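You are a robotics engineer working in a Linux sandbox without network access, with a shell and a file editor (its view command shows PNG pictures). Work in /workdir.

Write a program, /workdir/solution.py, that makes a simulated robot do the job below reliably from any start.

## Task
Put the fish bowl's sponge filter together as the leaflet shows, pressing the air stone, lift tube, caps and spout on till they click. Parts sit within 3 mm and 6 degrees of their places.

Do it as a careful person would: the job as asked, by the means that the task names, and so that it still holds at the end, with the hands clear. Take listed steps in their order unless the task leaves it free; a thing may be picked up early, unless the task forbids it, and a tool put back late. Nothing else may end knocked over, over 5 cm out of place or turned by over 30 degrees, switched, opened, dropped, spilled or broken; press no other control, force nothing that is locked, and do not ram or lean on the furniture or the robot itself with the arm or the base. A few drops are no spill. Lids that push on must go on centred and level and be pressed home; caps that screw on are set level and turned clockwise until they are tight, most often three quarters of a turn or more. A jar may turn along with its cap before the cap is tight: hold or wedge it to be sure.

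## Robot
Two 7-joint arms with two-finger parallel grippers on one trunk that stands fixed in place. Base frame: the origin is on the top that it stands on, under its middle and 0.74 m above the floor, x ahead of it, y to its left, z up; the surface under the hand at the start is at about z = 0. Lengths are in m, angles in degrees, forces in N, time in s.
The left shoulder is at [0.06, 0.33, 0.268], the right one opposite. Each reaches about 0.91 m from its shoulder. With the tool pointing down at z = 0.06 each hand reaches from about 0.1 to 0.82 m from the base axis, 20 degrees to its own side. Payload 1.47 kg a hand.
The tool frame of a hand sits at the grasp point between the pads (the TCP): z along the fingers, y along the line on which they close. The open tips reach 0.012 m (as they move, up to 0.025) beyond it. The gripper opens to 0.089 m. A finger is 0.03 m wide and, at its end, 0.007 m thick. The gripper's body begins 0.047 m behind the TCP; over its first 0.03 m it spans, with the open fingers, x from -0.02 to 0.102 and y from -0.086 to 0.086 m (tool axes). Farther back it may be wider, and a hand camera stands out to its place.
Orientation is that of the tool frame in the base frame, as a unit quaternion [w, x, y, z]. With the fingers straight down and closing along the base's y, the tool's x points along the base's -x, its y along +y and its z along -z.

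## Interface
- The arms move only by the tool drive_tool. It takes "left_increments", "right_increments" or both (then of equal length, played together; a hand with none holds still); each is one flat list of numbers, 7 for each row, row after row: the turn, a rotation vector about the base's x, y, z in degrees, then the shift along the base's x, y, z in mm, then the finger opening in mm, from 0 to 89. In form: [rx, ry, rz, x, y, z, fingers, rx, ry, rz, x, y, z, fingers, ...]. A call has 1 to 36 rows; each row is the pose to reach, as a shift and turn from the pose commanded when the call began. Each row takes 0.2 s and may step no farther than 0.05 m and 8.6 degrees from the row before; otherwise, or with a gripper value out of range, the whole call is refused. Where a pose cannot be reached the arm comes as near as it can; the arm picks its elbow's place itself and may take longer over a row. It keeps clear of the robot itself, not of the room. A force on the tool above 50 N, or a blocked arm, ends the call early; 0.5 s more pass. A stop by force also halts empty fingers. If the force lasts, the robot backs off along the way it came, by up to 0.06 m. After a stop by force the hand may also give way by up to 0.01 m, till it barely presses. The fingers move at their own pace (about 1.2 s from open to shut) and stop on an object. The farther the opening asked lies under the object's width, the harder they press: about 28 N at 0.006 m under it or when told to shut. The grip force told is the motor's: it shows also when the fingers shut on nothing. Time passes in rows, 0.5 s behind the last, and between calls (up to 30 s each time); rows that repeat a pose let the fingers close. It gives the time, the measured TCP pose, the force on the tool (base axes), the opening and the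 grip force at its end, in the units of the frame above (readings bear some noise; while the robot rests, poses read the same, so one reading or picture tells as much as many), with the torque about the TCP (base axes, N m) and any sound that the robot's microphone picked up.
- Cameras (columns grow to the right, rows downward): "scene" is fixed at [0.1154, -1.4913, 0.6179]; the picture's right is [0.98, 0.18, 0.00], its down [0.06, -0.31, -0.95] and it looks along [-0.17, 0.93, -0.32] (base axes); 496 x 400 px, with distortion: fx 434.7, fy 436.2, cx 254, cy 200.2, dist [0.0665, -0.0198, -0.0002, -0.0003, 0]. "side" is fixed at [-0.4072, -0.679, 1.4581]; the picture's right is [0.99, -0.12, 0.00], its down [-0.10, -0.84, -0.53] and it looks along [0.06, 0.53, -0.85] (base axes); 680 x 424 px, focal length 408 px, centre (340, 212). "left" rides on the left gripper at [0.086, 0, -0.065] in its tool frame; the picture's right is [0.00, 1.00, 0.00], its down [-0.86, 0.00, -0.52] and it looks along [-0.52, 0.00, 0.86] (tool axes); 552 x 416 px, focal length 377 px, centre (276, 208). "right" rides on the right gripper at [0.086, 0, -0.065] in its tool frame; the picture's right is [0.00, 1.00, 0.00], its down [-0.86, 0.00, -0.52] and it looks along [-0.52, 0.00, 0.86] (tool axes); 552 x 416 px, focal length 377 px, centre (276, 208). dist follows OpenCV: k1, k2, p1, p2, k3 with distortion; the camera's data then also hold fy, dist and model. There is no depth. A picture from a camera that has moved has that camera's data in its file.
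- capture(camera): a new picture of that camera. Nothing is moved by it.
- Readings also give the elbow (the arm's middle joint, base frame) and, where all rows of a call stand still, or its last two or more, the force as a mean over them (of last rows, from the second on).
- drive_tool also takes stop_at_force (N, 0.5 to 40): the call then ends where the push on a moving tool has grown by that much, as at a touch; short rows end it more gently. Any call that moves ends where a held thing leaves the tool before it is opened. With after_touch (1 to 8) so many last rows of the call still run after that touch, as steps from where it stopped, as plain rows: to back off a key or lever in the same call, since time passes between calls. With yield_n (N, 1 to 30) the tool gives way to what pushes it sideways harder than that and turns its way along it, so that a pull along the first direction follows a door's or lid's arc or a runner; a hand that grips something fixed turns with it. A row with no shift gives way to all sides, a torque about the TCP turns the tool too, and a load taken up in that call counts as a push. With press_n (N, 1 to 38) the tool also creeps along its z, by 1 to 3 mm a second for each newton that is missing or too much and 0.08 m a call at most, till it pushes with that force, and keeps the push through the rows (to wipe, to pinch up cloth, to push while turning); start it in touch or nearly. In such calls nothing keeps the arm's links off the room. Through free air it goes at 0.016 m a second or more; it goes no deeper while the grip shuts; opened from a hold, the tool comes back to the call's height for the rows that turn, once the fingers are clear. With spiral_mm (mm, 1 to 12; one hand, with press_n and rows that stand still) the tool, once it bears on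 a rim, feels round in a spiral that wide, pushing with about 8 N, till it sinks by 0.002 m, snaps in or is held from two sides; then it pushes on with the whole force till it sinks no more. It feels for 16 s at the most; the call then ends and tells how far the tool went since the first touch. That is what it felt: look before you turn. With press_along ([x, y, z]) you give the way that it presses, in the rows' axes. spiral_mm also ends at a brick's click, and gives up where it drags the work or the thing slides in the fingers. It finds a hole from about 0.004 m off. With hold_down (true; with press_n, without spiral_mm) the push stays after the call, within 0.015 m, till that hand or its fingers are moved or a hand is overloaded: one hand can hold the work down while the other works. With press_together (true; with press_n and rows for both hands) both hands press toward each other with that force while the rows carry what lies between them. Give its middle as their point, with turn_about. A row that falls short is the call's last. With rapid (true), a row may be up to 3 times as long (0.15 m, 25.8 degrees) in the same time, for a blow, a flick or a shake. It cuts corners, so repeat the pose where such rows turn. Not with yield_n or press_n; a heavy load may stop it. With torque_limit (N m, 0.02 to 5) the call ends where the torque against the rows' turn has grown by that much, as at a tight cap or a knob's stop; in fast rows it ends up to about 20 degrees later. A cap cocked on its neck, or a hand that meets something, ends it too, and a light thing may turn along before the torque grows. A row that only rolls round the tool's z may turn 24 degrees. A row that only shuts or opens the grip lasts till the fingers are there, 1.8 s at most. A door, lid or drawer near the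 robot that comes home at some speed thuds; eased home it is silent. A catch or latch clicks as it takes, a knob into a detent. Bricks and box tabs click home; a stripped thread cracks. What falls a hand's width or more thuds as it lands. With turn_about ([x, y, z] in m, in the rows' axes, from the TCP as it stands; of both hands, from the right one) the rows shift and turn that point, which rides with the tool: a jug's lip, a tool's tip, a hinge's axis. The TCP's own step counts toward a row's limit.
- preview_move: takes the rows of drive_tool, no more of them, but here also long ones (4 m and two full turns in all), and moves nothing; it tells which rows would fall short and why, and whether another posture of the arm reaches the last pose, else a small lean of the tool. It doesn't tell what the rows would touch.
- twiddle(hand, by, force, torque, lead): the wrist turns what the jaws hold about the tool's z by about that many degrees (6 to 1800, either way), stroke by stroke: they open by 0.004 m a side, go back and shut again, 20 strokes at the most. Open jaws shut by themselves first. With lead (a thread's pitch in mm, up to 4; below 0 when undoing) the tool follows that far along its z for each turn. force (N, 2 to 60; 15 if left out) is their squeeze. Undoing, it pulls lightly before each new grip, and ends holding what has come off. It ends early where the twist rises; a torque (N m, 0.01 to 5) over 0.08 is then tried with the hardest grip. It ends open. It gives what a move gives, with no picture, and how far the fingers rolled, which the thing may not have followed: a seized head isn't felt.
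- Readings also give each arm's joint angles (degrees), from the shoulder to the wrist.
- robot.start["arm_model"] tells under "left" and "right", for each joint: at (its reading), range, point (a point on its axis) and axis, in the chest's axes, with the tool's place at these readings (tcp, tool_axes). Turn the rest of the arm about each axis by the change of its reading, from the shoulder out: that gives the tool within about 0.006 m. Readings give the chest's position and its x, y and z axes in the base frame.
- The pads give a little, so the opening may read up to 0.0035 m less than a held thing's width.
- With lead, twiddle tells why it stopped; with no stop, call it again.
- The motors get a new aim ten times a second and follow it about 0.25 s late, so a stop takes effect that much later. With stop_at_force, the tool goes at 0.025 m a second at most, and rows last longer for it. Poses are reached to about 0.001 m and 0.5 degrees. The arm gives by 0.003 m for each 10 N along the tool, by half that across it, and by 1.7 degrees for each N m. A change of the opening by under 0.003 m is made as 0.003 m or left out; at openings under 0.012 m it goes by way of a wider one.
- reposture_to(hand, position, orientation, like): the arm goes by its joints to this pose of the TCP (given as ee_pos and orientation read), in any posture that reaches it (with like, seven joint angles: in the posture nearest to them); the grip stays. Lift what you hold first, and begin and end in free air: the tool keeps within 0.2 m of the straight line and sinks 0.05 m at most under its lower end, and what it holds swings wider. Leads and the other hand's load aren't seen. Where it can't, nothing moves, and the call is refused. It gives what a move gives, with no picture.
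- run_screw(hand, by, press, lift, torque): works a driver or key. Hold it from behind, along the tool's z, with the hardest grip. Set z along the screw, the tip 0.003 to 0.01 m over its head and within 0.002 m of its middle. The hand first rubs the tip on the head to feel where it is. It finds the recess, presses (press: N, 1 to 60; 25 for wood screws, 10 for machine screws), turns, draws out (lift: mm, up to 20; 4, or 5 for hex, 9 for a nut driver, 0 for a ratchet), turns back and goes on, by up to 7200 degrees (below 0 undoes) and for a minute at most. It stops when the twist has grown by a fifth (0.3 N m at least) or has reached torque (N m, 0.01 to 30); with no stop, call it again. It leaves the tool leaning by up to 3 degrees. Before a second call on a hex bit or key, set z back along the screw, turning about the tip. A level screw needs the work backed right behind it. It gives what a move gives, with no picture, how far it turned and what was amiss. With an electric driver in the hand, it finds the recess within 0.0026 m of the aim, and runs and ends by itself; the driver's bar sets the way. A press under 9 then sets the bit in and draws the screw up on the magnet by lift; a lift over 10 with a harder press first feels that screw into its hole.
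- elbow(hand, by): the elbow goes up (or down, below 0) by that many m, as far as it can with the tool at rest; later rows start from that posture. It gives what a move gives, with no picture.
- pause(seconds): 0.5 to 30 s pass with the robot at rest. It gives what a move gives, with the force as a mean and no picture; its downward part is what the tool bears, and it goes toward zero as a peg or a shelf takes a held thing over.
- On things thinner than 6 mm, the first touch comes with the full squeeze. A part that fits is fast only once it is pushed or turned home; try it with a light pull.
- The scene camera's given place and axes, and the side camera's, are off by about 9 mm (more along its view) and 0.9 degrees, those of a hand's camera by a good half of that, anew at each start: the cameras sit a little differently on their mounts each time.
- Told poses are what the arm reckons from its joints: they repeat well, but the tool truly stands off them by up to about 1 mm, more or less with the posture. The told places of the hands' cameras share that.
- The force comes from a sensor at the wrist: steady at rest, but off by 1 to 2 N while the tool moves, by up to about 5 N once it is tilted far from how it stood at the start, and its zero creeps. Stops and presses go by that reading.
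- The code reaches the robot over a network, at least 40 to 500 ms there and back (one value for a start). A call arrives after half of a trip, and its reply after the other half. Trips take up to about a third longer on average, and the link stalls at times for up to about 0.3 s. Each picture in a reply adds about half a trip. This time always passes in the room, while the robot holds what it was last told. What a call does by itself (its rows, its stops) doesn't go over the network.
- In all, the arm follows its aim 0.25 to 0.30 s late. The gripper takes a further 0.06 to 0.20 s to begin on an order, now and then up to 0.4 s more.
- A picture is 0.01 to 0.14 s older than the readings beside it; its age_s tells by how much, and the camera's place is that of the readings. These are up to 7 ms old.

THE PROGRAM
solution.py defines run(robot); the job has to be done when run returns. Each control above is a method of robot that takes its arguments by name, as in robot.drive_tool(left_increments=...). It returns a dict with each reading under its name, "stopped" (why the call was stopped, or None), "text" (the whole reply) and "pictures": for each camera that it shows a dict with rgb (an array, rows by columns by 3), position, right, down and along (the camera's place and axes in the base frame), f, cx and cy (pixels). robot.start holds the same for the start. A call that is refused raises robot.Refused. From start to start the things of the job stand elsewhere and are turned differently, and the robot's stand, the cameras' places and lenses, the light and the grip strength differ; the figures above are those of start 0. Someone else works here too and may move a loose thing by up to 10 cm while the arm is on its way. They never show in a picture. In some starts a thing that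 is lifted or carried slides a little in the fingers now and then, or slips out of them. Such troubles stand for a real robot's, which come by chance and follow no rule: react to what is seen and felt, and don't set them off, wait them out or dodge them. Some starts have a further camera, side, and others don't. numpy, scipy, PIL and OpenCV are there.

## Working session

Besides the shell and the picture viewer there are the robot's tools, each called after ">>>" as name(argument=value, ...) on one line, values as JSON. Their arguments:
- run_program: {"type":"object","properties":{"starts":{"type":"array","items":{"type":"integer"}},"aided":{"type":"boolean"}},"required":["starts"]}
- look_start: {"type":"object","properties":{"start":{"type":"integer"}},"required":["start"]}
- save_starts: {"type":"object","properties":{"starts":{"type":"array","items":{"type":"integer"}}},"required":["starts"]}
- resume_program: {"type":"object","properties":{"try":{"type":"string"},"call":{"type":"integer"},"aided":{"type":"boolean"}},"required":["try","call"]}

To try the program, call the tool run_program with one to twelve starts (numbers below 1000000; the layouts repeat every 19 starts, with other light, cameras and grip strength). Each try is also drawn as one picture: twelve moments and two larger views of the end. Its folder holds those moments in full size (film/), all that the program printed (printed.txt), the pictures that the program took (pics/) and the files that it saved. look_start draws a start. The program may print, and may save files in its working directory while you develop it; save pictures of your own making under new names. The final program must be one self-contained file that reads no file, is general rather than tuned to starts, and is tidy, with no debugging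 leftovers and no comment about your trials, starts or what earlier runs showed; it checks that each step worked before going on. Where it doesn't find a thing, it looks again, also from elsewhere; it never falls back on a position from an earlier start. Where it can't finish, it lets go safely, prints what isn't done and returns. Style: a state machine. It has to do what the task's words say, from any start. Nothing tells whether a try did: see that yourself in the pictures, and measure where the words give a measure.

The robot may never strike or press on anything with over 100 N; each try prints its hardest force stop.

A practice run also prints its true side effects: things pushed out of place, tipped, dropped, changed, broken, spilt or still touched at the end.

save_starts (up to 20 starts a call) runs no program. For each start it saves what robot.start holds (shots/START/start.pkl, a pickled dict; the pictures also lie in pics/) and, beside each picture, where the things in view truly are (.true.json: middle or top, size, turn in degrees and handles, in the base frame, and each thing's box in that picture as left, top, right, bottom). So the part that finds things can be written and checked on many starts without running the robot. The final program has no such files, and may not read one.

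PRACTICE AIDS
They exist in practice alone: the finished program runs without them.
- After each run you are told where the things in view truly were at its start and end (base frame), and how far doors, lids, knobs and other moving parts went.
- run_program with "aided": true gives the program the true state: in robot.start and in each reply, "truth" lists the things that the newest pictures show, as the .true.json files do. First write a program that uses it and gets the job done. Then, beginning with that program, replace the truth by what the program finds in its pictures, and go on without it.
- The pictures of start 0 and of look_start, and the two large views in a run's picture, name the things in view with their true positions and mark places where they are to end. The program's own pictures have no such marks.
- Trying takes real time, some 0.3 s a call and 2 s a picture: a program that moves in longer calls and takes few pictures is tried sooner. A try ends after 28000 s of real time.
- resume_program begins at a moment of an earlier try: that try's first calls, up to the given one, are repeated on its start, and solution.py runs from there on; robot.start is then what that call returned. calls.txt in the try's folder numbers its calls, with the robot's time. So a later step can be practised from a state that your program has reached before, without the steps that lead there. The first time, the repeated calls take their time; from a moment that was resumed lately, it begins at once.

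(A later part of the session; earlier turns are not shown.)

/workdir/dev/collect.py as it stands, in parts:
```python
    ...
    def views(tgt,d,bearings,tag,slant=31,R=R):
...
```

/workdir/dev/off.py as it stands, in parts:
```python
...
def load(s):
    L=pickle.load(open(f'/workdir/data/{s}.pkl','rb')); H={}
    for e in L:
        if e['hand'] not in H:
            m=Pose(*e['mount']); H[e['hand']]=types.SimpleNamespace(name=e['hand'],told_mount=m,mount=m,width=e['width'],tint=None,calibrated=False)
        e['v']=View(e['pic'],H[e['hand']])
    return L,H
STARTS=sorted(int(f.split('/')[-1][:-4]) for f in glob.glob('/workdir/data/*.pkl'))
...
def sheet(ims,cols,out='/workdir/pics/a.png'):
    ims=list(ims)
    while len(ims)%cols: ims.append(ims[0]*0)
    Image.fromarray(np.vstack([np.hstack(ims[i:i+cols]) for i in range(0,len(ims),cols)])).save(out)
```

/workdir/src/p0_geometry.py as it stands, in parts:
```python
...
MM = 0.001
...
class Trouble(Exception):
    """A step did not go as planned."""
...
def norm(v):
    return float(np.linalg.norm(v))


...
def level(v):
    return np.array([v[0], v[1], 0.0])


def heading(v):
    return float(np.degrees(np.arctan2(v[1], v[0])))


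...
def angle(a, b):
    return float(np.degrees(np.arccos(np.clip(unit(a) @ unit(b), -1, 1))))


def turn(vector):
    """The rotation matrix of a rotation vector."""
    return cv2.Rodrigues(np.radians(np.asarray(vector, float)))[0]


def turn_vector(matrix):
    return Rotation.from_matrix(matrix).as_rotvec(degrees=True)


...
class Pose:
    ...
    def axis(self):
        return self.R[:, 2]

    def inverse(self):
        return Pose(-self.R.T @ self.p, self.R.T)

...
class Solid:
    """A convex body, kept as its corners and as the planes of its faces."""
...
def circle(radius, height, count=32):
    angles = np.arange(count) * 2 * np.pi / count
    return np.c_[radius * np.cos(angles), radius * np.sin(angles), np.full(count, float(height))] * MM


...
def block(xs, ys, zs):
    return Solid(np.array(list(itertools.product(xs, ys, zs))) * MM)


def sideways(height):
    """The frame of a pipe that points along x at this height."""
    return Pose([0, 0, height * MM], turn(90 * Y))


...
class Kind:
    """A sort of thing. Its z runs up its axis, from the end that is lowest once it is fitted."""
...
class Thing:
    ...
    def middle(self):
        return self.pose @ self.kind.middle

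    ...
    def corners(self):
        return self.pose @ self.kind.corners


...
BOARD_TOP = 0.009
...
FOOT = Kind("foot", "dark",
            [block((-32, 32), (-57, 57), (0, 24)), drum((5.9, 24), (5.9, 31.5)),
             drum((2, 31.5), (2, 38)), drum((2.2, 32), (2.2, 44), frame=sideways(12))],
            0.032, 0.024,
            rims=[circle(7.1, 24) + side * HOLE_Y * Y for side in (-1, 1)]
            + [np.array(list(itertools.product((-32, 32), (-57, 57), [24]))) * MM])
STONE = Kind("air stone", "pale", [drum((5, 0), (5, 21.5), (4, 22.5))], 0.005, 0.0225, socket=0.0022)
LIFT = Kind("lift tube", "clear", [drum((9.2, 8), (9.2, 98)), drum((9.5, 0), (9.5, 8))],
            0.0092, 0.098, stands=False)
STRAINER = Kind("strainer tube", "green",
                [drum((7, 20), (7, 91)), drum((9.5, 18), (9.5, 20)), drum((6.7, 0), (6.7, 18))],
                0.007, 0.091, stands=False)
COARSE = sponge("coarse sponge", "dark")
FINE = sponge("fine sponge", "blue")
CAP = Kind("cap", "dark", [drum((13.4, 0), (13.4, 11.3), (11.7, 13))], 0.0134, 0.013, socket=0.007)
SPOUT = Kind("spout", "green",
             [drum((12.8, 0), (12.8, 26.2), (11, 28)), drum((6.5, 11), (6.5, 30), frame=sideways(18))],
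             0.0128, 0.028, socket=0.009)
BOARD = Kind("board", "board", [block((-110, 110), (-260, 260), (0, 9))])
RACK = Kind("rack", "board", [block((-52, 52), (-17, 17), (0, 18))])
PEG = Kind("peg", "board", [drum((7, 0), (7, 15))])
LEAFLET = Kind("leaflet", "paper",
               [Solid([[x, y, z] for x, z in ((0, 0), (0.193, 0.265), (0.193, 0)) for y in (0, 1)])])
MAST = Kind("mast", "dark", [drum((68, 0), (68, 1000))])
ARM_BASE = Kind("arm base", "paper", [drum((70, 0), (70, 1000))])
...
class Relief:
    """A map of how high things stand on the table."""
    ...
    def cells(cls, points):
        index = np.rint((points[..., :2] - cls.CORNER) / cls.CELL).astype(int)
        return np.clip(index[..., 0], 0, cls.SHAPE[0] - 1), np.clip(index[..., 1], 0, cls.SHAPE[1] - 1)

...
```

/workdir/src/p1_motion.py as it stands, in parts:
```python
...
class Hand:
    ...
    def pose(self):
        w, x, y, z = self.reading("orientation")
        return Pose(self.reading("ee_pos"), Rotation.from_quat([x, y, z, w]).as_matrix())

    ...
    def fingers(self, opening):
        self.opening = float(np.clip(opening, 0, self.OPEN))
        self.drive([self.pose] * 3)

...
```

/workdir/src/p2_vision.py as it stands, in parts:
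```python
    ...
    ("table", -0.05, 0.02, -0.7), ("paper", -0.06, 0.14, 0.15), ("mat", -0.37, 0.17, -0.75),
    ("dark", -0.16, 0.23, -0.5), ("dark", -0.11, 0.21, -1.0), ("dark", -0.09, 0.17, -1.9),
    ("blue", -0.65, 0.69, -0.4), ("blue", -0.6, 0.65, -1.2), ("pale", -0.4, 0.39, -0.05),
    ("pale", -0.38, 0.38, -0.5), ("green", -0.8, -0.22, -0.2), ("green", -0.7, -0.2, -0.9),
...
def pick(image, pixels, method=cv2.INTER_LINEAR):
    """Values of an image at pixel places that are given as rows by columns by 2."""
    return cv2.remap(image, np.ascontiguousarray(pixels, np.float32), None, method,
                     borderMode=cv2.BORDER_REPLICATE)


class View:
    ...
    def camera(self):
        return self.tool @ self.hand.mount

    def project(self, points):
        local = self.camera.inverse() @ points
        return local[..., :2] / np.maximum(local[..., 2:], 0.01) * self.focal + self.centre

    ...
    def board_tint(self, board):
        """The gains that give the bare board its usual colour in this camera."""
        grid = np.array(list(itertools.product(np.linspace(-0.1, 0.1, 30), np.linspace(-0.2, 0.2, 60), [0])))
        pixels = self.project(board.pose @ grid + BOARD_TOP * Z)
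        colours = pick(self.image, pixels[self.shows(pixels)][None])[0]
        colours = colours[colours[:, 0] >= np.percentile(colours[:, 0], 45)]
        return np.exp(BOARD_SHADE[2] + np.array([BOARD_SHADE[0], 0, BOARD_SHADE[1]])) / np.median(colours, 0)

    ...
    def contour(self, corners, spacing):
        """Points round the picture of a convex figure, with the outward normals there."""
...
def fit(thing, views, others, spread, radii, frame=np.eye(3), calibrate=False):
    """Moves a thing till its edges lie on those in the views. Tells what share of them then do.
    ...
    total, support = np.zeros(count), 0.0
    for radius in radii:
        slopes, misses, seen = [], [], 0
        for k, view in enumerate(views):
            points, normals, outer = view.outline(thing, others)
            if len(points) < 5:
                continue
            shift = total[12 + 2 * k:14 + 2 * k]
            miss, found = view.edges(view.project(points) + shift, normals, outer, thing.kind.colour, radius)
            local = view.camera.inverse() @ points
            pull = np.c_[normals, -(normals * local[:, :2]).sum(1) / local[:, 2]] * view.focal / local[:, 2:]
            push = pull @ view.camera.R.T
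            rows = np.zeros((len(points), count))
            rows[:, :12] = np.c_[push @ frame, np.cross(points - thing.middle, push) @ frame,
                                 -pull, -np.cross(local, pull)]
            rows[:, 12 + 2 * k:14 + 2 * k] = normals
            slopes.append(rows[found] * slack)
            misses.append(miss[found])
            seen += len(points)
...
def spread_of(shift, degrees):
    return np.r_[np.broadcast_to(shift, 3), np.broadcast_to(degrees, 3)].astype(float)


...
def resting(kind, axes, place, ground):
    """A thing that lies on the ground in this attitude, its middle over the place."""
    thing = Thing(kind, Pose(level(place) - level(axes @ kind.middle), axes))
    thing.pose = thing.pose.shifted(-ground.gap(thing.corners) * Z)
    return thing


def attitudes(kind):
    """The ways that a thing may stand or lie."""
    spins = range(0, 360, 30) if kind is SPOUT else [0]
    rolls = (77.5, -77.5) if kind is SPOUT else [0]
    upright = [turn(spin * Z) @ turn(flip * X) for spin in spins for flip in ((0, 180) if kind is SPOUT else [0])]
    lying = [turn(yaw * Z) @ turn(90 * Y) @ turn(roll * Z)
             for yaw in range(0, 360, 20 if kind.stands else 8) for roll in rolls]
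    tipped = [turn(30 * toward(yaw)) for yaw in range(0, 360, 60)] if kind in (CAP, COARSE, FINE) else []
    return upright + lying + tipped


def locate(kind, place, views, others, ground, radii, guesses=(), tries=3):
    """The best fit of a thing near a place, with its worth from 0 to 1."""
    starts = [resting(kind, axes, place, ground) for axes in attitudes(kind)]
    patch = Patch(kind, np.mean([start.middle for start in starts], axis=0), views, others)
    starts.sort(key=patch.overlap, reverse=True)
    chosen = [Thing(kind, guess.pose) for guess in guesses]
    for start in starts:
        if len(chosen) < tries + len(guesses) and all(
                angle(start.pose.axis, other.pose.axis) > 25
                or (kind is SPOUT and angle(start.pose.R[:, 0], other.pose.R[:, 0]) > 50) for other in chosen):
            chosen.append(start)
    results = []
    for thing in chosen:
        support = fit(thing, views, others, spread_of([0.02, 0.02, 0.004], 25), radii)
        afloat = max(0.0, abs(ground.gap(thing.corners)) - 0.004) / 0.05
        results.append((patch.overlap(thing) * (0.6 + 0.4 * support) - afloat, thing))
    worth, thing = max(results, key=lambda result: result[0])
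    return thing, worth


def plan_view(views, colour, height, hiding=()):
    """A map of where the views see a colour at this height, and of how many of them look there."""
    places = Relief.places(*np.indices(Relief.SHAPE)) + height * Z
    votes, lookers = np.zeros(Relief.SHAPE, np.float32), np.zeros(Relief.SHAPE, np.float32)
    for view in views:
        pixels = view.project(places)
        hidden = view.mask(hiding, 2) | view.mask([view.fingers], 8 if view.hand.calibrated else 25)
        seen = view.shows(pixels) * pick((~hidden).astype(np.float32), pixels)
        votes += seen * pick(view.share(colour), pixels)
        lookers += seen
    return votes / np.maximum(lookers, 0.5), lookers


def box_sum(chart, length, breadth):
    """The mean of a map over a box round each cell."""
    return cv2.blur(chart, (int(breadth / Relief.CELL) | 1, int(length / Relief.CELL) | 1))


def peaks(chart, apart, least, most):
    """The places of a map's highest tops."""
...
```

View /workdir/pics/a.png

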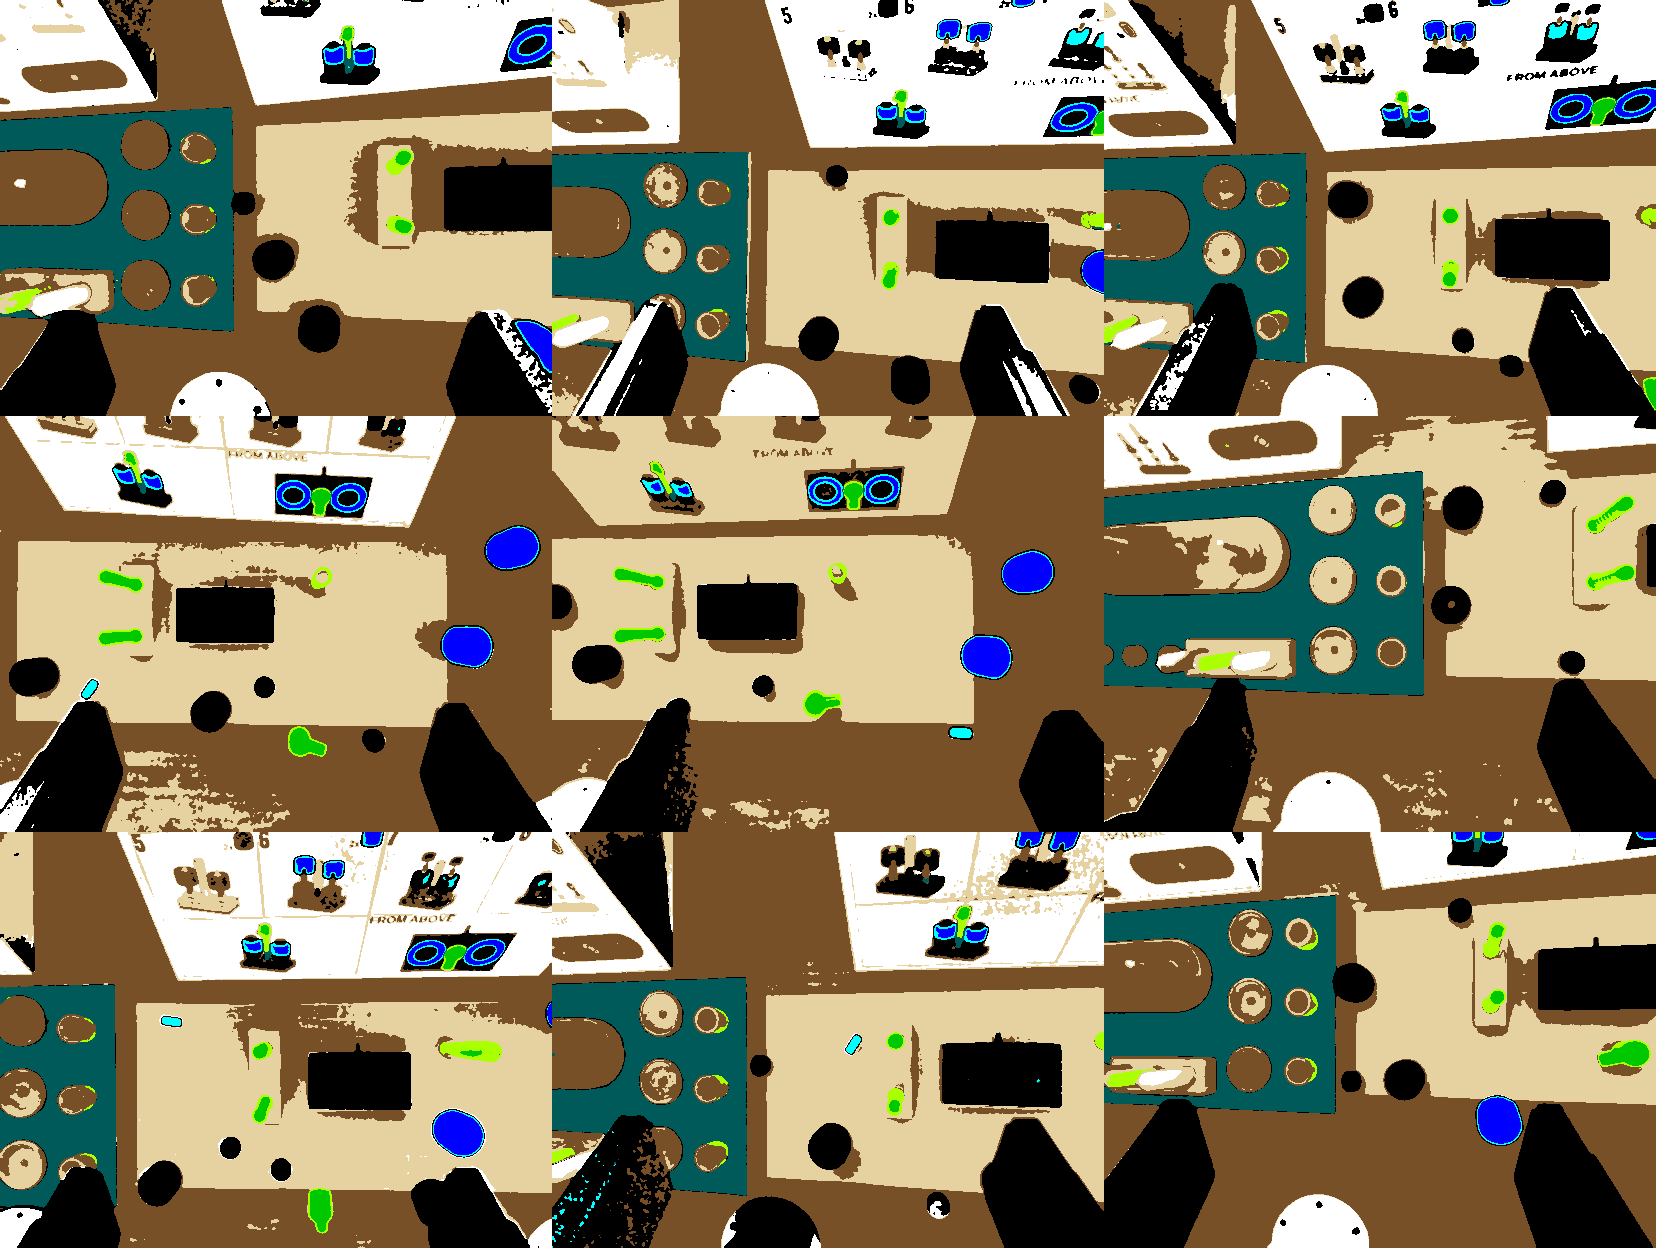

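```bash
cd /workdir; python3 - <<'E'
s=open('src/p2_vision.py').read()
s=s.replace('''("dark", -0.09, 0.17, -1.9),''','''("dark", -0.09, 0.17, -1.9),
    ("dark", -0.15, 0.22, -0.1),''')
s=s.replace('''    """The ways that a thing may stand or lie."""
''','''    """The ways that a thing may stand or lie."""
    if kind is FOOT:
        return [turn(yaw * Z) for yaw in range(-90, 90, 10)]
''')
s=s.replace("(kind is SPOUT and angle(","(kind in (SPOUT, FOOT) and angle(")
s=s.replace("spread_of([0.02, 0.02, 0.004], 25), radii)","spread_of([0.02, 0.02, 0.004], [1, 1, 25] if kind is FOOT else 25), radii)")
s=s.replace('''def plan_view(views, colour, height, hiding=()):
    """A map of where the views see a colour at this height, and of how many of them look there."""''','''def plan_view(views, colour, height, hiding=()):
    """A map of where the views see a colour at this height; with no colour, of their brightness."""''')
s=s.replace('''        votes += seen * pick(view.share(colour), pixels)
        lookers += seen
    return votes / np.maximum(lookers, 0.5), lookers''','''        votes += seen * pick(view.share(colour) if colour else np.log(view.image[..., 1] + 4), pixels)
        lookers += seen
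    return np.where(lookers > 0.5, votes / np.maximum(lookers, 0.5), 0).astype(np.float32)''')
s+='''def blob_middles(chart, least_area):
    count, _, stats, middles = cv2.connectedComponentsWithStats((chart > 0.5).astype(np.uint8))
    return [Relief.places(*middles[k][::-1]) for k in range(1, count)
            if stats[k, cv2.CC_STAT_AREA] * Relief.CELL ** 2 > least_area]


'''
open('src/p2_vision.py','w').write(s)
s=open('src/p0_geometry.py').read()
a=s.index("LEAFLET = Kind("); b=s.index("MAST = ")
s=s[:a]+'''MAT = Kind("mat", "mat", [block((-110, 110), (0, 500), (0, 9))])
LEAFLET = Kind("leaflet", "paper", [prism([(0, 0), (193, 265), (193, 0)], 1, (-210, 210))])
OTHER_LEAFLET = Kind("other leaflet", "paper", [prism([(0, 0), (193, 265), (193, 0)], 1, (0, 600))])
OTHER_KIT = Kind("other kit", "mat", [prism([(20, 0), (20, 46), (130, 46), (130, 0)], 0, (-110, 110)),
                                      prism([(130, 0), (130, 60), (200, 220), (500, 220), (500, 0)], 0, (-120, 120))])
'''+s[b:]
s=s.replace('''def sideways(height):''','''def prism(outline, axis, ends):
    """A flat outline, drawn out along an axis."""
    return Solid(np.array([np.insert(corner, axis, end) for corner in outline for end in ends]) * MM)


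def sideways(height):''')
open('src/p0_geometry.py','w').write(s)
E
cat > src/p3_bench.py <<'E'
# ---------------------------------------------------------------- the workplace

COARSE_RADII = (8, 5, 3, 2)
NEAR_RADII = (14, 9, 5, 3, 2, 2)
FINE_RADII = (5, 3, 2, 2)


class Bench:
    """What is known of the workplace and of the things on it."""

    def __init__(self, hands):
        self.posts = [Thing(MAST, Pose())] + [Thing(ARM_BASE, Pose(level(hand.chain.shoulder))) for hand in hands]
        self.board = Thing(BOARD, Pose([0.31, 0, 0]))
        self.floor, self.leaflets, self.neighbours, self.holders = [], [], [], []
        self.ground = None
        self.foot = None
        self.loose, self.fitted = [], []

    def things(self, but=None):
        """All that can hide a part from a camera."""
        known = self.posts + self.leaflets + self.holders + [self.foot] + self.loose + self.fitted
        return [thing for thing in known if thing is not None and thing is not but]

    def relief(self, but=None):
        if self.ground is None:
            return Relief(self.posts, np.full(Relief.SHAPE, 0.22, np.float32))
        return Relief(self.things(but) + self.neighbours, self.ground.heights)

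    def find_furniture(self, views):
        """Finds the board, the leaflet behind it and the neighbouring kit's mat beside it."""
        hand = views[0].hand
        hand.tint = views[len(views) // 2].board_tint(self.board)
        bare = plan_view(views, "board", BOARD_TOP)
        contrast = box_sum(bare, 0.22, 0.52) - 0.9 * box_sum(bare, 0.25, 0.55)
        board = Thing(BOARD, Pose(peaks(contrast, 0.1, -1, 1)[0]))
        if fit(board, views, [], spread_of([0.02, 0.02, 0], [0, 0, 5]), NEAR_RADII) < 0.25:
            raise Trouble("the work board is not to be seen")
        self.board = board
        mat = Thing(MAT, board.pose @ Pose([0, self.mat_edge(views), 0]))
        leaflet = Thing(LEAFLET, self.leaflet_edge(views))
        self.floor = [board, mat]
        self.ground = Relief(self.floor)
        self.neighbours = [Thing(OTHER_KIT, mat.pose)]
        self.leaflets = [leaflet, Thing(OTHER_LEAFLET, mat.pose @ Pose([0.125, 0.02, 0]))]

    def mat_edge(self, views):
        """How far left of the board's middle the mat begins."""
        sides = np.arange(0.26, 0.45, 0.001)
        grid = np.array([[[x, y, BOARD_TOP] for x in np.linspace(-0.09, 0.09, 40)] for y in sides])
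        share = plan_view(views, "mat", BOARD_TOP)[Relief.cells(self.board.pose @ grid)].mean(1)
        return sides[np.argmax(share > 0.4)] if share.max() > 0.4 else sides[-1]

    def leaflet_edge(self, views):
        """The pose of the leaflet's lower edge: the longest step from dark to bright behind the board."""
        light = plan_view(views, None, 0.0)
        step = np.clip(np.roll(light, -2, 0) - np.roll(light, 2, 0), 0, 0.5) * (np.roll(light, 2, 0) > 0)
        line = np.linspace(-0.21, 0.21, 70)[:, None] * Y
        poses = [self.board.pose @ Pose([x, y, 0], turn(yaw * Z)) for x in np.arange(0.114, 0.2, 0.002)
                 for y in np.arange(-0.12, 0.12, 0.006) for yaw in np.arange(-6, 6.1, 0.75)]
        edges = np.array([pose @ line for pose in poses])
        sharp = np.clip(np.roll(light, -1, 0) - np.roll(light, 1, 0), 0, 0.8)
        return poses[int((step + 0.2 * sharp)[Relief.cells(edges)].sum(1).argmax())]

    def in_area(self, place):
        return 0.04 < place[0] < 0.65 and -0.52 < place[1] < self.floor[1].pose.p[1] + 0.13

    def candidates(self, kind, views, standing=False):
        """Things of a kind that the views show and that are not known yet, the likeliest first."""
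        others = self.things()
        hiding = [thing for thing in others if thing.kind.colour != "board"]
        if standing:
            chart = np.mean([plan_view(views, kind.colour, z, hiding) for z in (0.04, 0.06, 0.08, 0.1)], axis=0)
            places = peaks(box_sum(chart, 0.012, 0.012), 0.025, 0.45, 5)
        else:
            chart = plan_view(views, kind.colour, BOARD_TOP + min(kind.radius, kind.length / 2), hiding)
            chart = box_sum(chart, 1.3 * kind.radius, 1.3 * kind.radius)
            places = blob_middles(chart, 0.3 * kind.radius * kind.length) + peaks(chart, 1.8 * kind.radius, 0.55, 8)
        found, tried = [], []
        for place in filter(self.in_area, places):
            if all(norm(place - other) > 0.5 * kind.radius for other in tried) and len(tried) < 12:
                tried.append(place)
                found.append(locate(kind, place, views, others, self.ground, COARSE_RADII, tries=2))
        return sorted(found, key=lambda result: -result[1])

    def is_vacant(self, thing):
        return all(norm(level(thing.middle - other.middle)) > 0.8 * max(thing.kind.radius, other.kind.radius)
                   for other in self.loose + self.fitted)

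    def find_foot(self, views):
        known, self.foot = self.foot, None
        found = self.candidates(FOOT, views)
        if not found or found[0][1] < 0.45:
            self.foot = known
            raise Trouble("the filter's foot is not to be seen")
        self.foot = found[0][0]

    def find_loose(self, views, wanted):
        """Adds the loose parts that the views show, up to the numbers that are wanted of each kind."""
        for kinds, standing in (((LIFT, STRAINER), True), ((COARSE,), False), ((FINE,), False),
                                ((LIFT, STRAINER), False), ((SPOUT,), False), ((CAP,), False), ((STONE,), False)):
            found = [result for kind in kinds if self.count(kind) < wanted.count(kind)
                     for result in self.candidates(kind, views, standing)]
            for thing, worth in sorted(found, key=lambda result: -result[1]):
                if worth > 0.42 and self.count(thing.kind) < wanted.count(thing.kind) and self.is_vacant(thing):
                    self.loose.append(thing)
                    thing.worth = worth

    def count(self, kind):
        return sum(thing.kind is kind for thing in self.loose)

    def note_holders(self):
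        """The lift tube stands on a peg and the strainers stand in a rack; both stay as obstacles."""
        standing = [thing for thing in self.loose if not thing.kind.stands and thing.pose.axis[2] > 0.9]
        self.holders = [Thing(PEG, Pose(level(thing.middle) + BOARD_TOP * Z)) for thing in standing
                        if thing.kind is LIFT]
        strainers = [level(thing.middle) for thing in standing if thing.kind is STRAINER]
        if len(strainers) == 2:
            self.holders.append(Thing(RACK, Pose(np.mean(strainers, axis=0) + BOARD_TOP * Z,
                                                 turn(heading(strainers[1] - strainers[0]) * Z))))


E
cat > dev/v2.py <<'E'
exec(open('/workdir/dev/off.py').read())
NAMES={'air stone':STONE,'lift tube':LIFT,'strainer tube':STRAINER,'coarse filter sponge':COARSE,'fine filter sponge':FINE,'strainer cap':CAP,'filter spout':SPOUT}
ALL=[STONE,LIFT,STRAINER,STRAINER,COARSE,COARSE,FINE,FINE,CAP,CAP,SPOUT]
def tmid(t): return (t.corners@t.pose.R).max(0)/2@t.pose.R.T+(t.corners@t.pose.R).min(0)/2@t.pose.R.T
def bench_for(L,H,log=print):
    sh=[types.SimpleNamespace(chain=types.SimpleNamespace(shoulder=np.array([.06,y,.268]))) for y in(.33,-.33)]
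    b=Bench(sh); V=[e['v'] for e in L if e['tag']=='survey']; T=L[0]['all']; t0=time.time()
    b.find_furniture(V); b.find_foot(V); ft=np.array([t for t in T if t['name']=='filter foot'][0]['centre'])-[.006,0,.019]
    out=[]
    for n,h in H.items():
        F=[e['v'] for e in L if e['tag']=='foot' and e['hand']==n]
        if h.tint is None: h.tint=F[-1].board_tint(b.board)
        f=Thing(FOOT,b.foot.pose)
        sup=fit(f,F,[],spread_of([.02,.02,.01],[.3,.3,5]),(20,14,9,5,3,2,2),calibrate=True); h.calibrated=True
        d=h.told_mount.inverse()@h.mount; out.append(f'{n[0]} sup {sup:.2f} err {((f.pose.p-ft)/MM).round(1)} yaw {heading(f.pose.R[:,0]):.1f} d {(d.p/MM).round(1)} {norm(turn_vector(d.R)):.1f}')
        if n=='right': b.foot=f
    b.find_furniture(V)
    lf=[t for e in L for t in e['truth'] if t['name']=='filter leaflet']; p=b.leaflets[0].pose
    log('board',((b.board.pose.p-ft+[.02,0,.009])[:2]/MM).round(),'mat %.3f'%(b.floor[1].pose.p[1]-ft[1]),'leaf',((p@[.0965,0,0]-lf[0]['centre'])[:2]/MM).round() if lf else '',round(heading(p.R[:,0])-(lf[0]['yaw']+90 if lf else 0),1),*out)
    return b,V,T
if __name__=='__main__':
  for s in map(int,sys.argv[1:]) if sys.argv[1:] else STARTS:
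    L,H=load(s); t0=time.time(); print(s,end=' '); b,V,T=bench_for(L,H); b.find_loose(V,ALL); o=[]
    for th in b.loose:
        c=[t for t in T if NAMES.get(t['name']) is th.kind]; t=min(c,key=lambda t:norm(t['centre']-tmid(th))) if c else None
        e=norm(t['centre']-tmid(th))/MM if t else 99; tl=angle(th.pose.axis,Z)
        if e>4 or abs(min(tl,180-tl)-t['tilt'])>15 or th.worth<.55: o.append('%s w%.2f e%.0f t%.0f/%s'%(th.kind.name,th.worth,e,tl,t and t['tilt']))
    print('    ',len(b.loose),'%.0fs'%(time.time()-t0),o)
E
python3 dev/v2.py 2>&1 | cut -c1-260
```

```text
0 board [-2. -3.] mat 0.287 leaf [-1.  2.] 0.3 r sup 0.92 err [-0.9  0.1  4.5] yaw 0.1 d [-0.7  1.7  7.6] 0.6 l sup 0.96 err [-0.7 -0.9 -4.2] yaw 0.0 d [ 4.5 -0.1 -0.1] 0.7
     11 5s ['strainer tube w0.72 e5 t1/0', 'lift tube w0.71 e5 t2/0', 'strainer tube w0.70 e5 t1/0', 'coarse sponge w0.86 e5 t25/20', 'fine sponge w0.81 e7 t12/15', 'fine sponge w0.74 e7 t28/0', 'spout w0.85 e6 t88/90', 'cap w0.82 e3 t15/0', 'cap w0.72 e7 t41/
1 board [-2.  1.] mat 0.289 leaf [ 1. -1.] -0.4 r sup 0.93 err [-1.4  1.4  1.4] yaw -0.1 d [ 2.4 -2.   3.5] 0.3 l sup 0.94 err [-1.8 -0.8 -1.5] yaw 0.1 d [ 6.1  1.5 -4. ] 0.3
     11 5s []
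2 board [ 2. -2.] mat 0.285 leaf [3. 1.] -0.4 r sup 0.94 err [ 0.8 -1.7 -1.3] yaw -0.4 d [ 1.1 -5.7 -9.2] 0.2 l sup 0.95 err [ 0.6 -0.6  2.2] yaw -0.1 d [2.1 1.  1.7] 1.1
     11 5s ['cap w0.69 e4 t85/0']
3 board [0. 3.] mat 0.291 leaf [ 2. -7.] 0.1 r sup 0.93 err [1.1 1.6 2. ] yaw -0.2 d [-3.8  0.8  5.7] 0.7 l sup 0.92 err [-0.1  1.5  2.6] yaw 0.4 d [-5.5  2.3  2. ] 0.4
     11 5s ['lift tube w0.56 e5 t3/0', 'coarse sponge w0.57 e4 t80/0', 'fine sponge w0.72 e4 t67/14', 'cap w0.66 e4 t9/0', 'cap w0.61 e9 t68/0']
4 board [ 4. -0.] mat 0.285 leaf [5. 2.] 0.2 r sup 0.96 err [ 1.2  0.5 -6. ] yaw -0.0 d [-2.9 -1.8 -4.8] 0.7 l sup 0.94 err [ 0.3  0.9 -1.7] yaw 0.2 d [-3.6 -1.6  2.2] 0.2
     11 5s ['strainer tube w0.71 e5 t2/0', 'strainer tube w0.68 e7 t0/0', 'lift tube w0.59 e8 t1/0', 'coarse sponge w0.85 e7 t1/0', 'coarse sponge w0.83 e8 t1/0', 'fine sponge w0.82 e7 t0/0', 'fine sponge w0.82 e7 t1/0', 'spout w0.72 e6 t16/90', 'cap w0.76 e6 
5 board [ 0. -1.] mat 0.287 leaf [ 1. -5.] 0.4 r sup 0.94 err [ 0.6 -1.5 -0.2] yaw 0.2 d [1.4 1.5 2.2] 0.3 l sup 0.93 err [ 0.8 -0.3 -0.1] yaw -0.2 d [2.4 1.7 2.7] 0.2
     11 5s []
6 board [ 3. -1.] mat 0.285 leaf [ 6. -3.] -0.5 r sup 0.90 err [ 1.8 -0.6 -2.5] yaw -0.4 d [4.8 5.7 2.8] 0.4 l sup 0.94 err [ 1.6  0.8 -4.5] yaw 0.4 d [ 6.4 -3.3 -8.6] 0.4
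     11 5s ['lift tube w0.69 e5 t1/0', 'strainer tube w0.60 e4 t1/0', 'coarse sponge w0.86 e6 t5/0', 'coarse sponge w0.85 e5 t1/0', 'cap w0.73 e5 t40/40', 'air stone w0.67 e3 t114/90']
7 board [0. 2.] mat 0.288 leaf [ 2. -1.] -0.5 r sup 0.95 err [-1.3  0.8 -0.7] yaw -0.5 d [0.5 1.2 2.4] 0.4 l sup 0.94 err [-1.7  0.2  0.3] yaw 0.3 d [ 2.8 -2.7 -0.1] 0.7
     11 5s ['coarse sponge w0.73 e3 t102/13', 'cap w0.68 e3 t36/0']
8 board [ 2. -1.] mat 0.285 leaf [ 4. -1.] -0.0 r sup 0.93 err [ 1.8  0.1 -1.6] yaw -0.2 d [ 5.6 -3.   1.6] 0.3 l sup 0.95 err [ 1.   1.2 -1.1] yaw 0.1 d [ 5.6  1.3 -2.2] 0.5
     11 5s ['coarse sponge w0.82 e4 t1/0']
9 board [3. 2.] mat 0.289 leaf [4. 1.] -0.4 r sup 0.95 err [ 1.7  0.8 -1.6] yaw -0.4 d [1.5 2.1 0.4] 0.4 l sup 0.94 err [0.8 1.7 0.4] yaw 0.3 d [ 1.4 -1.1  1.8] 0.4
     11 5s ['lift tube w0.56 e6 t1/0', 'coarse sponge w0.87 e5 t3/0', 'coarse sponge w0.83 e4 t4/0', 'cap w0.63 e7 t43/0', 'air stone w0.64 e4 t93/90']
10 board [3. 1.] mat 0.286 leaf [ 4. -4.] 0.6 r sup 0.92 err [ 0.6  0.6 -3.7] yaw -0.2 d [ 0.5 -0.   2.4] 0.6 l sup 0.93 err [-0.1  1.1 -3.2] yaw -0.2 d [-0.3 -1.4 -6.6] 0.4
     11 5s ['strainer tube w0.70 e6 t1/0', 'strainer tube w0.70 e5 t1/0', 'lift tube w0.63 e6 t1/0', 'coarse sponge w0.80 e5 t3/0', 'fine sponge w0.84 e5 t6/20', 'air stone w0.54 e4 t85/90']
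12 board [3. 1.] mat 0.288 leaf [5. 2.] 0.1 r sup 0.85 err [ 0.9  1.  -0.4] yaw -0.2 d [ 1.8  7.8 -1.6] 0.2 l sup 0.97 err [ 0.2  2.1 -0.6] yaw -0.0 d [-4.6 -2.4 -6.9] 0.6
     11 5s ['fine sponge w0.73 e5 t71/0', 'spout w0.61 e4 t86/0']
13 board [2. 2.] mat 0.289 leaf [4. 4.] -0.2 r sup 0.90 err [1.2 1.9 0.7] yaw 0.1 d [-8.4  2.4  5.3] 0.6 l sup 0.93 err [-0.2  1.5  0. ] yaw 0.2 d [-0.1  4.3  4.7] 0.5
     11 5s []
14 board [2. 0.] mat 0.286 leaf [ 3. -2.] -0.3 r sup 0.96 err [ 0.1  0.6 -5.8] yaw -0.1 d [-4.8  2.9 -2.9] 0.7 l sup 0.94 err [-0.3 -0.   1. ] yaw -0.1 d [1.8 1.  9.2] 0.4
     11 5s ['strainer tube w0.71 e7 t0/0', 'lift tube w0.69 e4 t1/0', 'strainer tube w0.67 e7 t0/0', 'coarse sponge w0.79 e6 t2/0', 'coarse sponge w0.76 e7 t4/0', 'fine sponge w0.85 e4 t3/0', 'cap w0.74 e5 t3/0', 'cap w0.68 e6 t0/0']
15 board [ 4. -6.] mat 0.277 leaf [ 1. -4.] 0.5 r sup 0.79 err [ -4.   -2.5 -10.1] yaw 0.8 d [ -2.6 -11.2  13.1] 1.0 l sup 0.94 err [-0.2 -1.4 -3. ] yaw 0.5 d [ 0.2 -0.8 -2.1] 0.6
     11 5s ['lift tube w0.61 e8 t1/0', 'strainer tube w0.58 e9 t1/0', 'strainer tube w0.58 e12 t1/0', 'coarse sponge w0.71 e285 t41/23', 'coarse sponge w0.71 e10 t7/23', 'fine sponge w0.80 e5 t7/0', 'fine sponge w0.77 e10 t3/0', 'spout w0.57 e11 t93/24', 'cap 
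16 board [-2. -1.] mat 0.285 leaf [-2. -3.] -0.0 r sup 0.95 err [-1.  -0.7  1.8] yaw -0.2 d [-0.5  4.2  4.6] 0.1 l sup 0.93 err [-0.  -1.9  3.5] yaw -0.2 d [0.4 1.7 2. ] 0.5
     11 4s ['cap w0.48 e4 t61/0']
17 board [ 2. -1.] mat 0.286 leaf [ 3. -7.] -0.2 r sup 0.93 err [-0.1 -0.6 -1.8] yaw -0.2 d [2.4 0.1 3.8] 0.6 l sup 0.95 err [ 1.5 -0.7  0.8] yaw 0.5 d [-1.9  0.9  1.1] 0.5
     11 5s []
```

```bash
cd /workdir; python3 - <<'E'
s=open('src/p2_vision.py').read()
s=s.replace('''            miss, found = view.edges(view.project(points) + shift, normals, outer, thing.kind.colour, radius)
''','''            miss, found = view.edges(view.project(points) + shift, normals, outer, thing.kind.colour, radius)
            found &= outer | (radius < 10)
''')
open('src/p2_vision.py','w').write(s)
s=open('dev/v2.py').read()
s=s.replace("f=Thing(FOOT,b.foot.pose)","f=resting(FOOT,turn(heading(b.foot.pose.R[:,0])*Z),b.foot.middle,b.ground)").replace("spread_of([.02,.02,.01],[.3,.3,5]),(20,14,9,5,3,2,2)","spread_of([.02,.02,0],[0,0,5]),(40,28,20,14,9,5,3,2,2)")
s=s.replace("out.append(f'{n[0]} sup {sup:.2f} err {((f.pose.p-ft)/MM).round(1)} yaw {heading(f.pose.R[:,0]):.1f} d {(d.p/MM).round(1)} {norm(turn_vector(d.R)):.1f}')","out.append(f'{n[0]} {sup:.2f} e{((f.pose.p-ft)[:2]/MM).round(1)} d{(d.p/MM).round()}')")
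s=s.replace("    log('board'","    if 0: log('board'").replace("    return b,V,T","    log(*out,end=' '); return b,V,T").replace("if e>4 or abs(min(tl,180-tl)-t['tilt'])>15 or th.worth<.55","if e>6 or th.worth<.55").replace("print('    ',len","print(len")
open('dev/v2.py','w').write(s)
E
python3 dev/v2.py 2>&1 | cut -c1-260
```

```text
0 r 0.92 e[-1.2  0.1] d[-1. -1. 11.] l 0.94 e[-0.9 -1. ] d[ 4.  2. -4.] 11 5s []
1 r 0.93 e[-1.4  1.2] d[ 2. -3.  5.] l 0.94 e[-1.7 -0.9] d[ 6.  2. -5.] 11 5s []
2 r 0.94 e[ 0.8 -1.7] d[  1.  -5. -10.] l 0.94 e[ 0.7 -0.6] d[2. 0. 4.] 11 5s []
3 r 0.94 e[1.5 1.5] d[-4. -1.  8.] l 0.92 e[0.2 1.5] d[-6.  1.  4.] 11 4s ['lift tube w0.53 e5 t3/0', 'cap w0.62 e9 t72/0']
4 r 0.97 e[1.3 0.6] d[ -3.   1. -10.] l 0.94 e[0.4 0.9] d[-3. -1.  1.] 11 5s ['cap w0.73 e735 t83/36']
5 r 0.95 e[ 0.5 -1.6] d[1. 1. 2.] l 0.94 e[ 0.8 -0.3] d[2. 2. 3.] 11 4s []
6 r 0.96 e[ 1.1 -0.3] d[5. 6. 1.] l 0.95 e[1.3 0.6] d[  6.  -1. -12.] 11 4s []
7 r 0.95 e[-1.4  0.7] d[0. 1. 2.] l 0.94 e[-1.5  0.2] d[ 3. -3.  0.] 11 4s []
8 r 0.95 e[1.1 0.2] d[ 5. -2. -0.] l 0.94 e[0.9 1.1] d[ 6.  2. -3.] 11 4s []
9 r 0.95 e[1.8 0.8] d[ 1.  3. -1.] l 0.94 e[0.9 1.7] d[ 1. -1.  2.] 11 4s []
10 r 0.92 e[0.7 0.7] d[ 1.  2. -1.] l 0.94 e[0. 1.] d[-0.  0. -9.] 11 4s []
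12 r 0.96 e[0.6 0.9] d[ 1.  7. -2.] l 0.97 e[0.1 2. ] d[-5. -2. -7.] 11 4s []
13 r 0.94 e[1.2 1.9] d[-9.  2.  6.] l 0.93 e[-0.   1.5] d[-0.  4.  5.] 11 4s []
14 r 0.95 e[-0.4  0.8] d[-5.  6. -8.] l 0.94 e[-0.4  0. ] d[ 2.  1. 10.] 11 4s []
15 r 0.93 e[-1.3 -1. ] d[ 0. -9.  4.] l 0.95 e[-0.  -1.4] d[ 0.  1. -5.] 11 4s []
16 r 0.95 e[-1.1 -0.7] d[-0.  3.  6.] l 0.92 e[-0.1 -1.8] d[ 0. -0.  5.] 11 4s ['cap w0.49 e4 t119/0']
17 r 0.93 e[-0.5 -0.6] d[2. 1. 2.] l 0.95 e[ 1.5 -0.7] d[-2.  0.  2.] 11 4s []
```

```bash
cd /workdir; cat > dev/v3.py <<'E'
exec(open('/workdir/dev/v2.py').read().split("if __name__")[0])
ims=[]
for s in (1,14,13,15):
    L,H=load(s); b,V,T=bench_for(L,H,lambda *a,**k:0)
    v=[e['v'] for e in L if e['tag']=='foot' and e['hand']=='right'][0]
    rgb=np.clip(v.image*v.hand.tint*1.3,0,255).astype(np.uint8); k=2.5
    for x0 in (0,392):
        im=cv2.resize(rgb[256:,x0:x0+160],None,fx=k,fy=k,interpolation=cv2.INTER_CUBIC)
        for so in v.fingers.kind.solids[:2]:
            P,_=v.contour(v.tool@so.corners,3)
            for p in (v.project(P)-[x0,256]+.5)*k-.5: cv2.circle(im,(int(p[0]*16),int(p[1]*16)),16,(255,0,0),-1,cv2.LINE_AA,4)
        ims.append(im)
sheet(ims,4)
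L,H=load(4); b,V,T=bench_for(L,H); print([(t.middle.round(3),round(w,2)) for t,w in b.candidates(CAP,V)])
E
python3 dev/v3.py
```

```text
r 0.97 e[1.3 0.6] d[ -3.   1. -10.] l 0.94 e[0.4 0.9] d[-3. -1.  1.] [(array([0.147, 0.114, 0.014]), 0.78), (array([0.173, 0.167, 0.018]), 0.72), (array([ 0.555, -0.501,  0.012]), 0.6), (array([ 0.564, -0.514,  0.013]), 0.59), (array([0.344, 0.312, 0.025]), 0.55), (array([ 0.546, -0.491,  0.013]), 0.51), (array([0.229, 0.275, 0.022]), 0.51), (array([0.208, 0.289, 0.024]), 0.47), (array([0.326, 0.299, 0.022]), 0.42), (array([0.209, 0.293, 0.022]), 0.37), (array([0.33 , 0.315, 0.018]), 0.36)]
```

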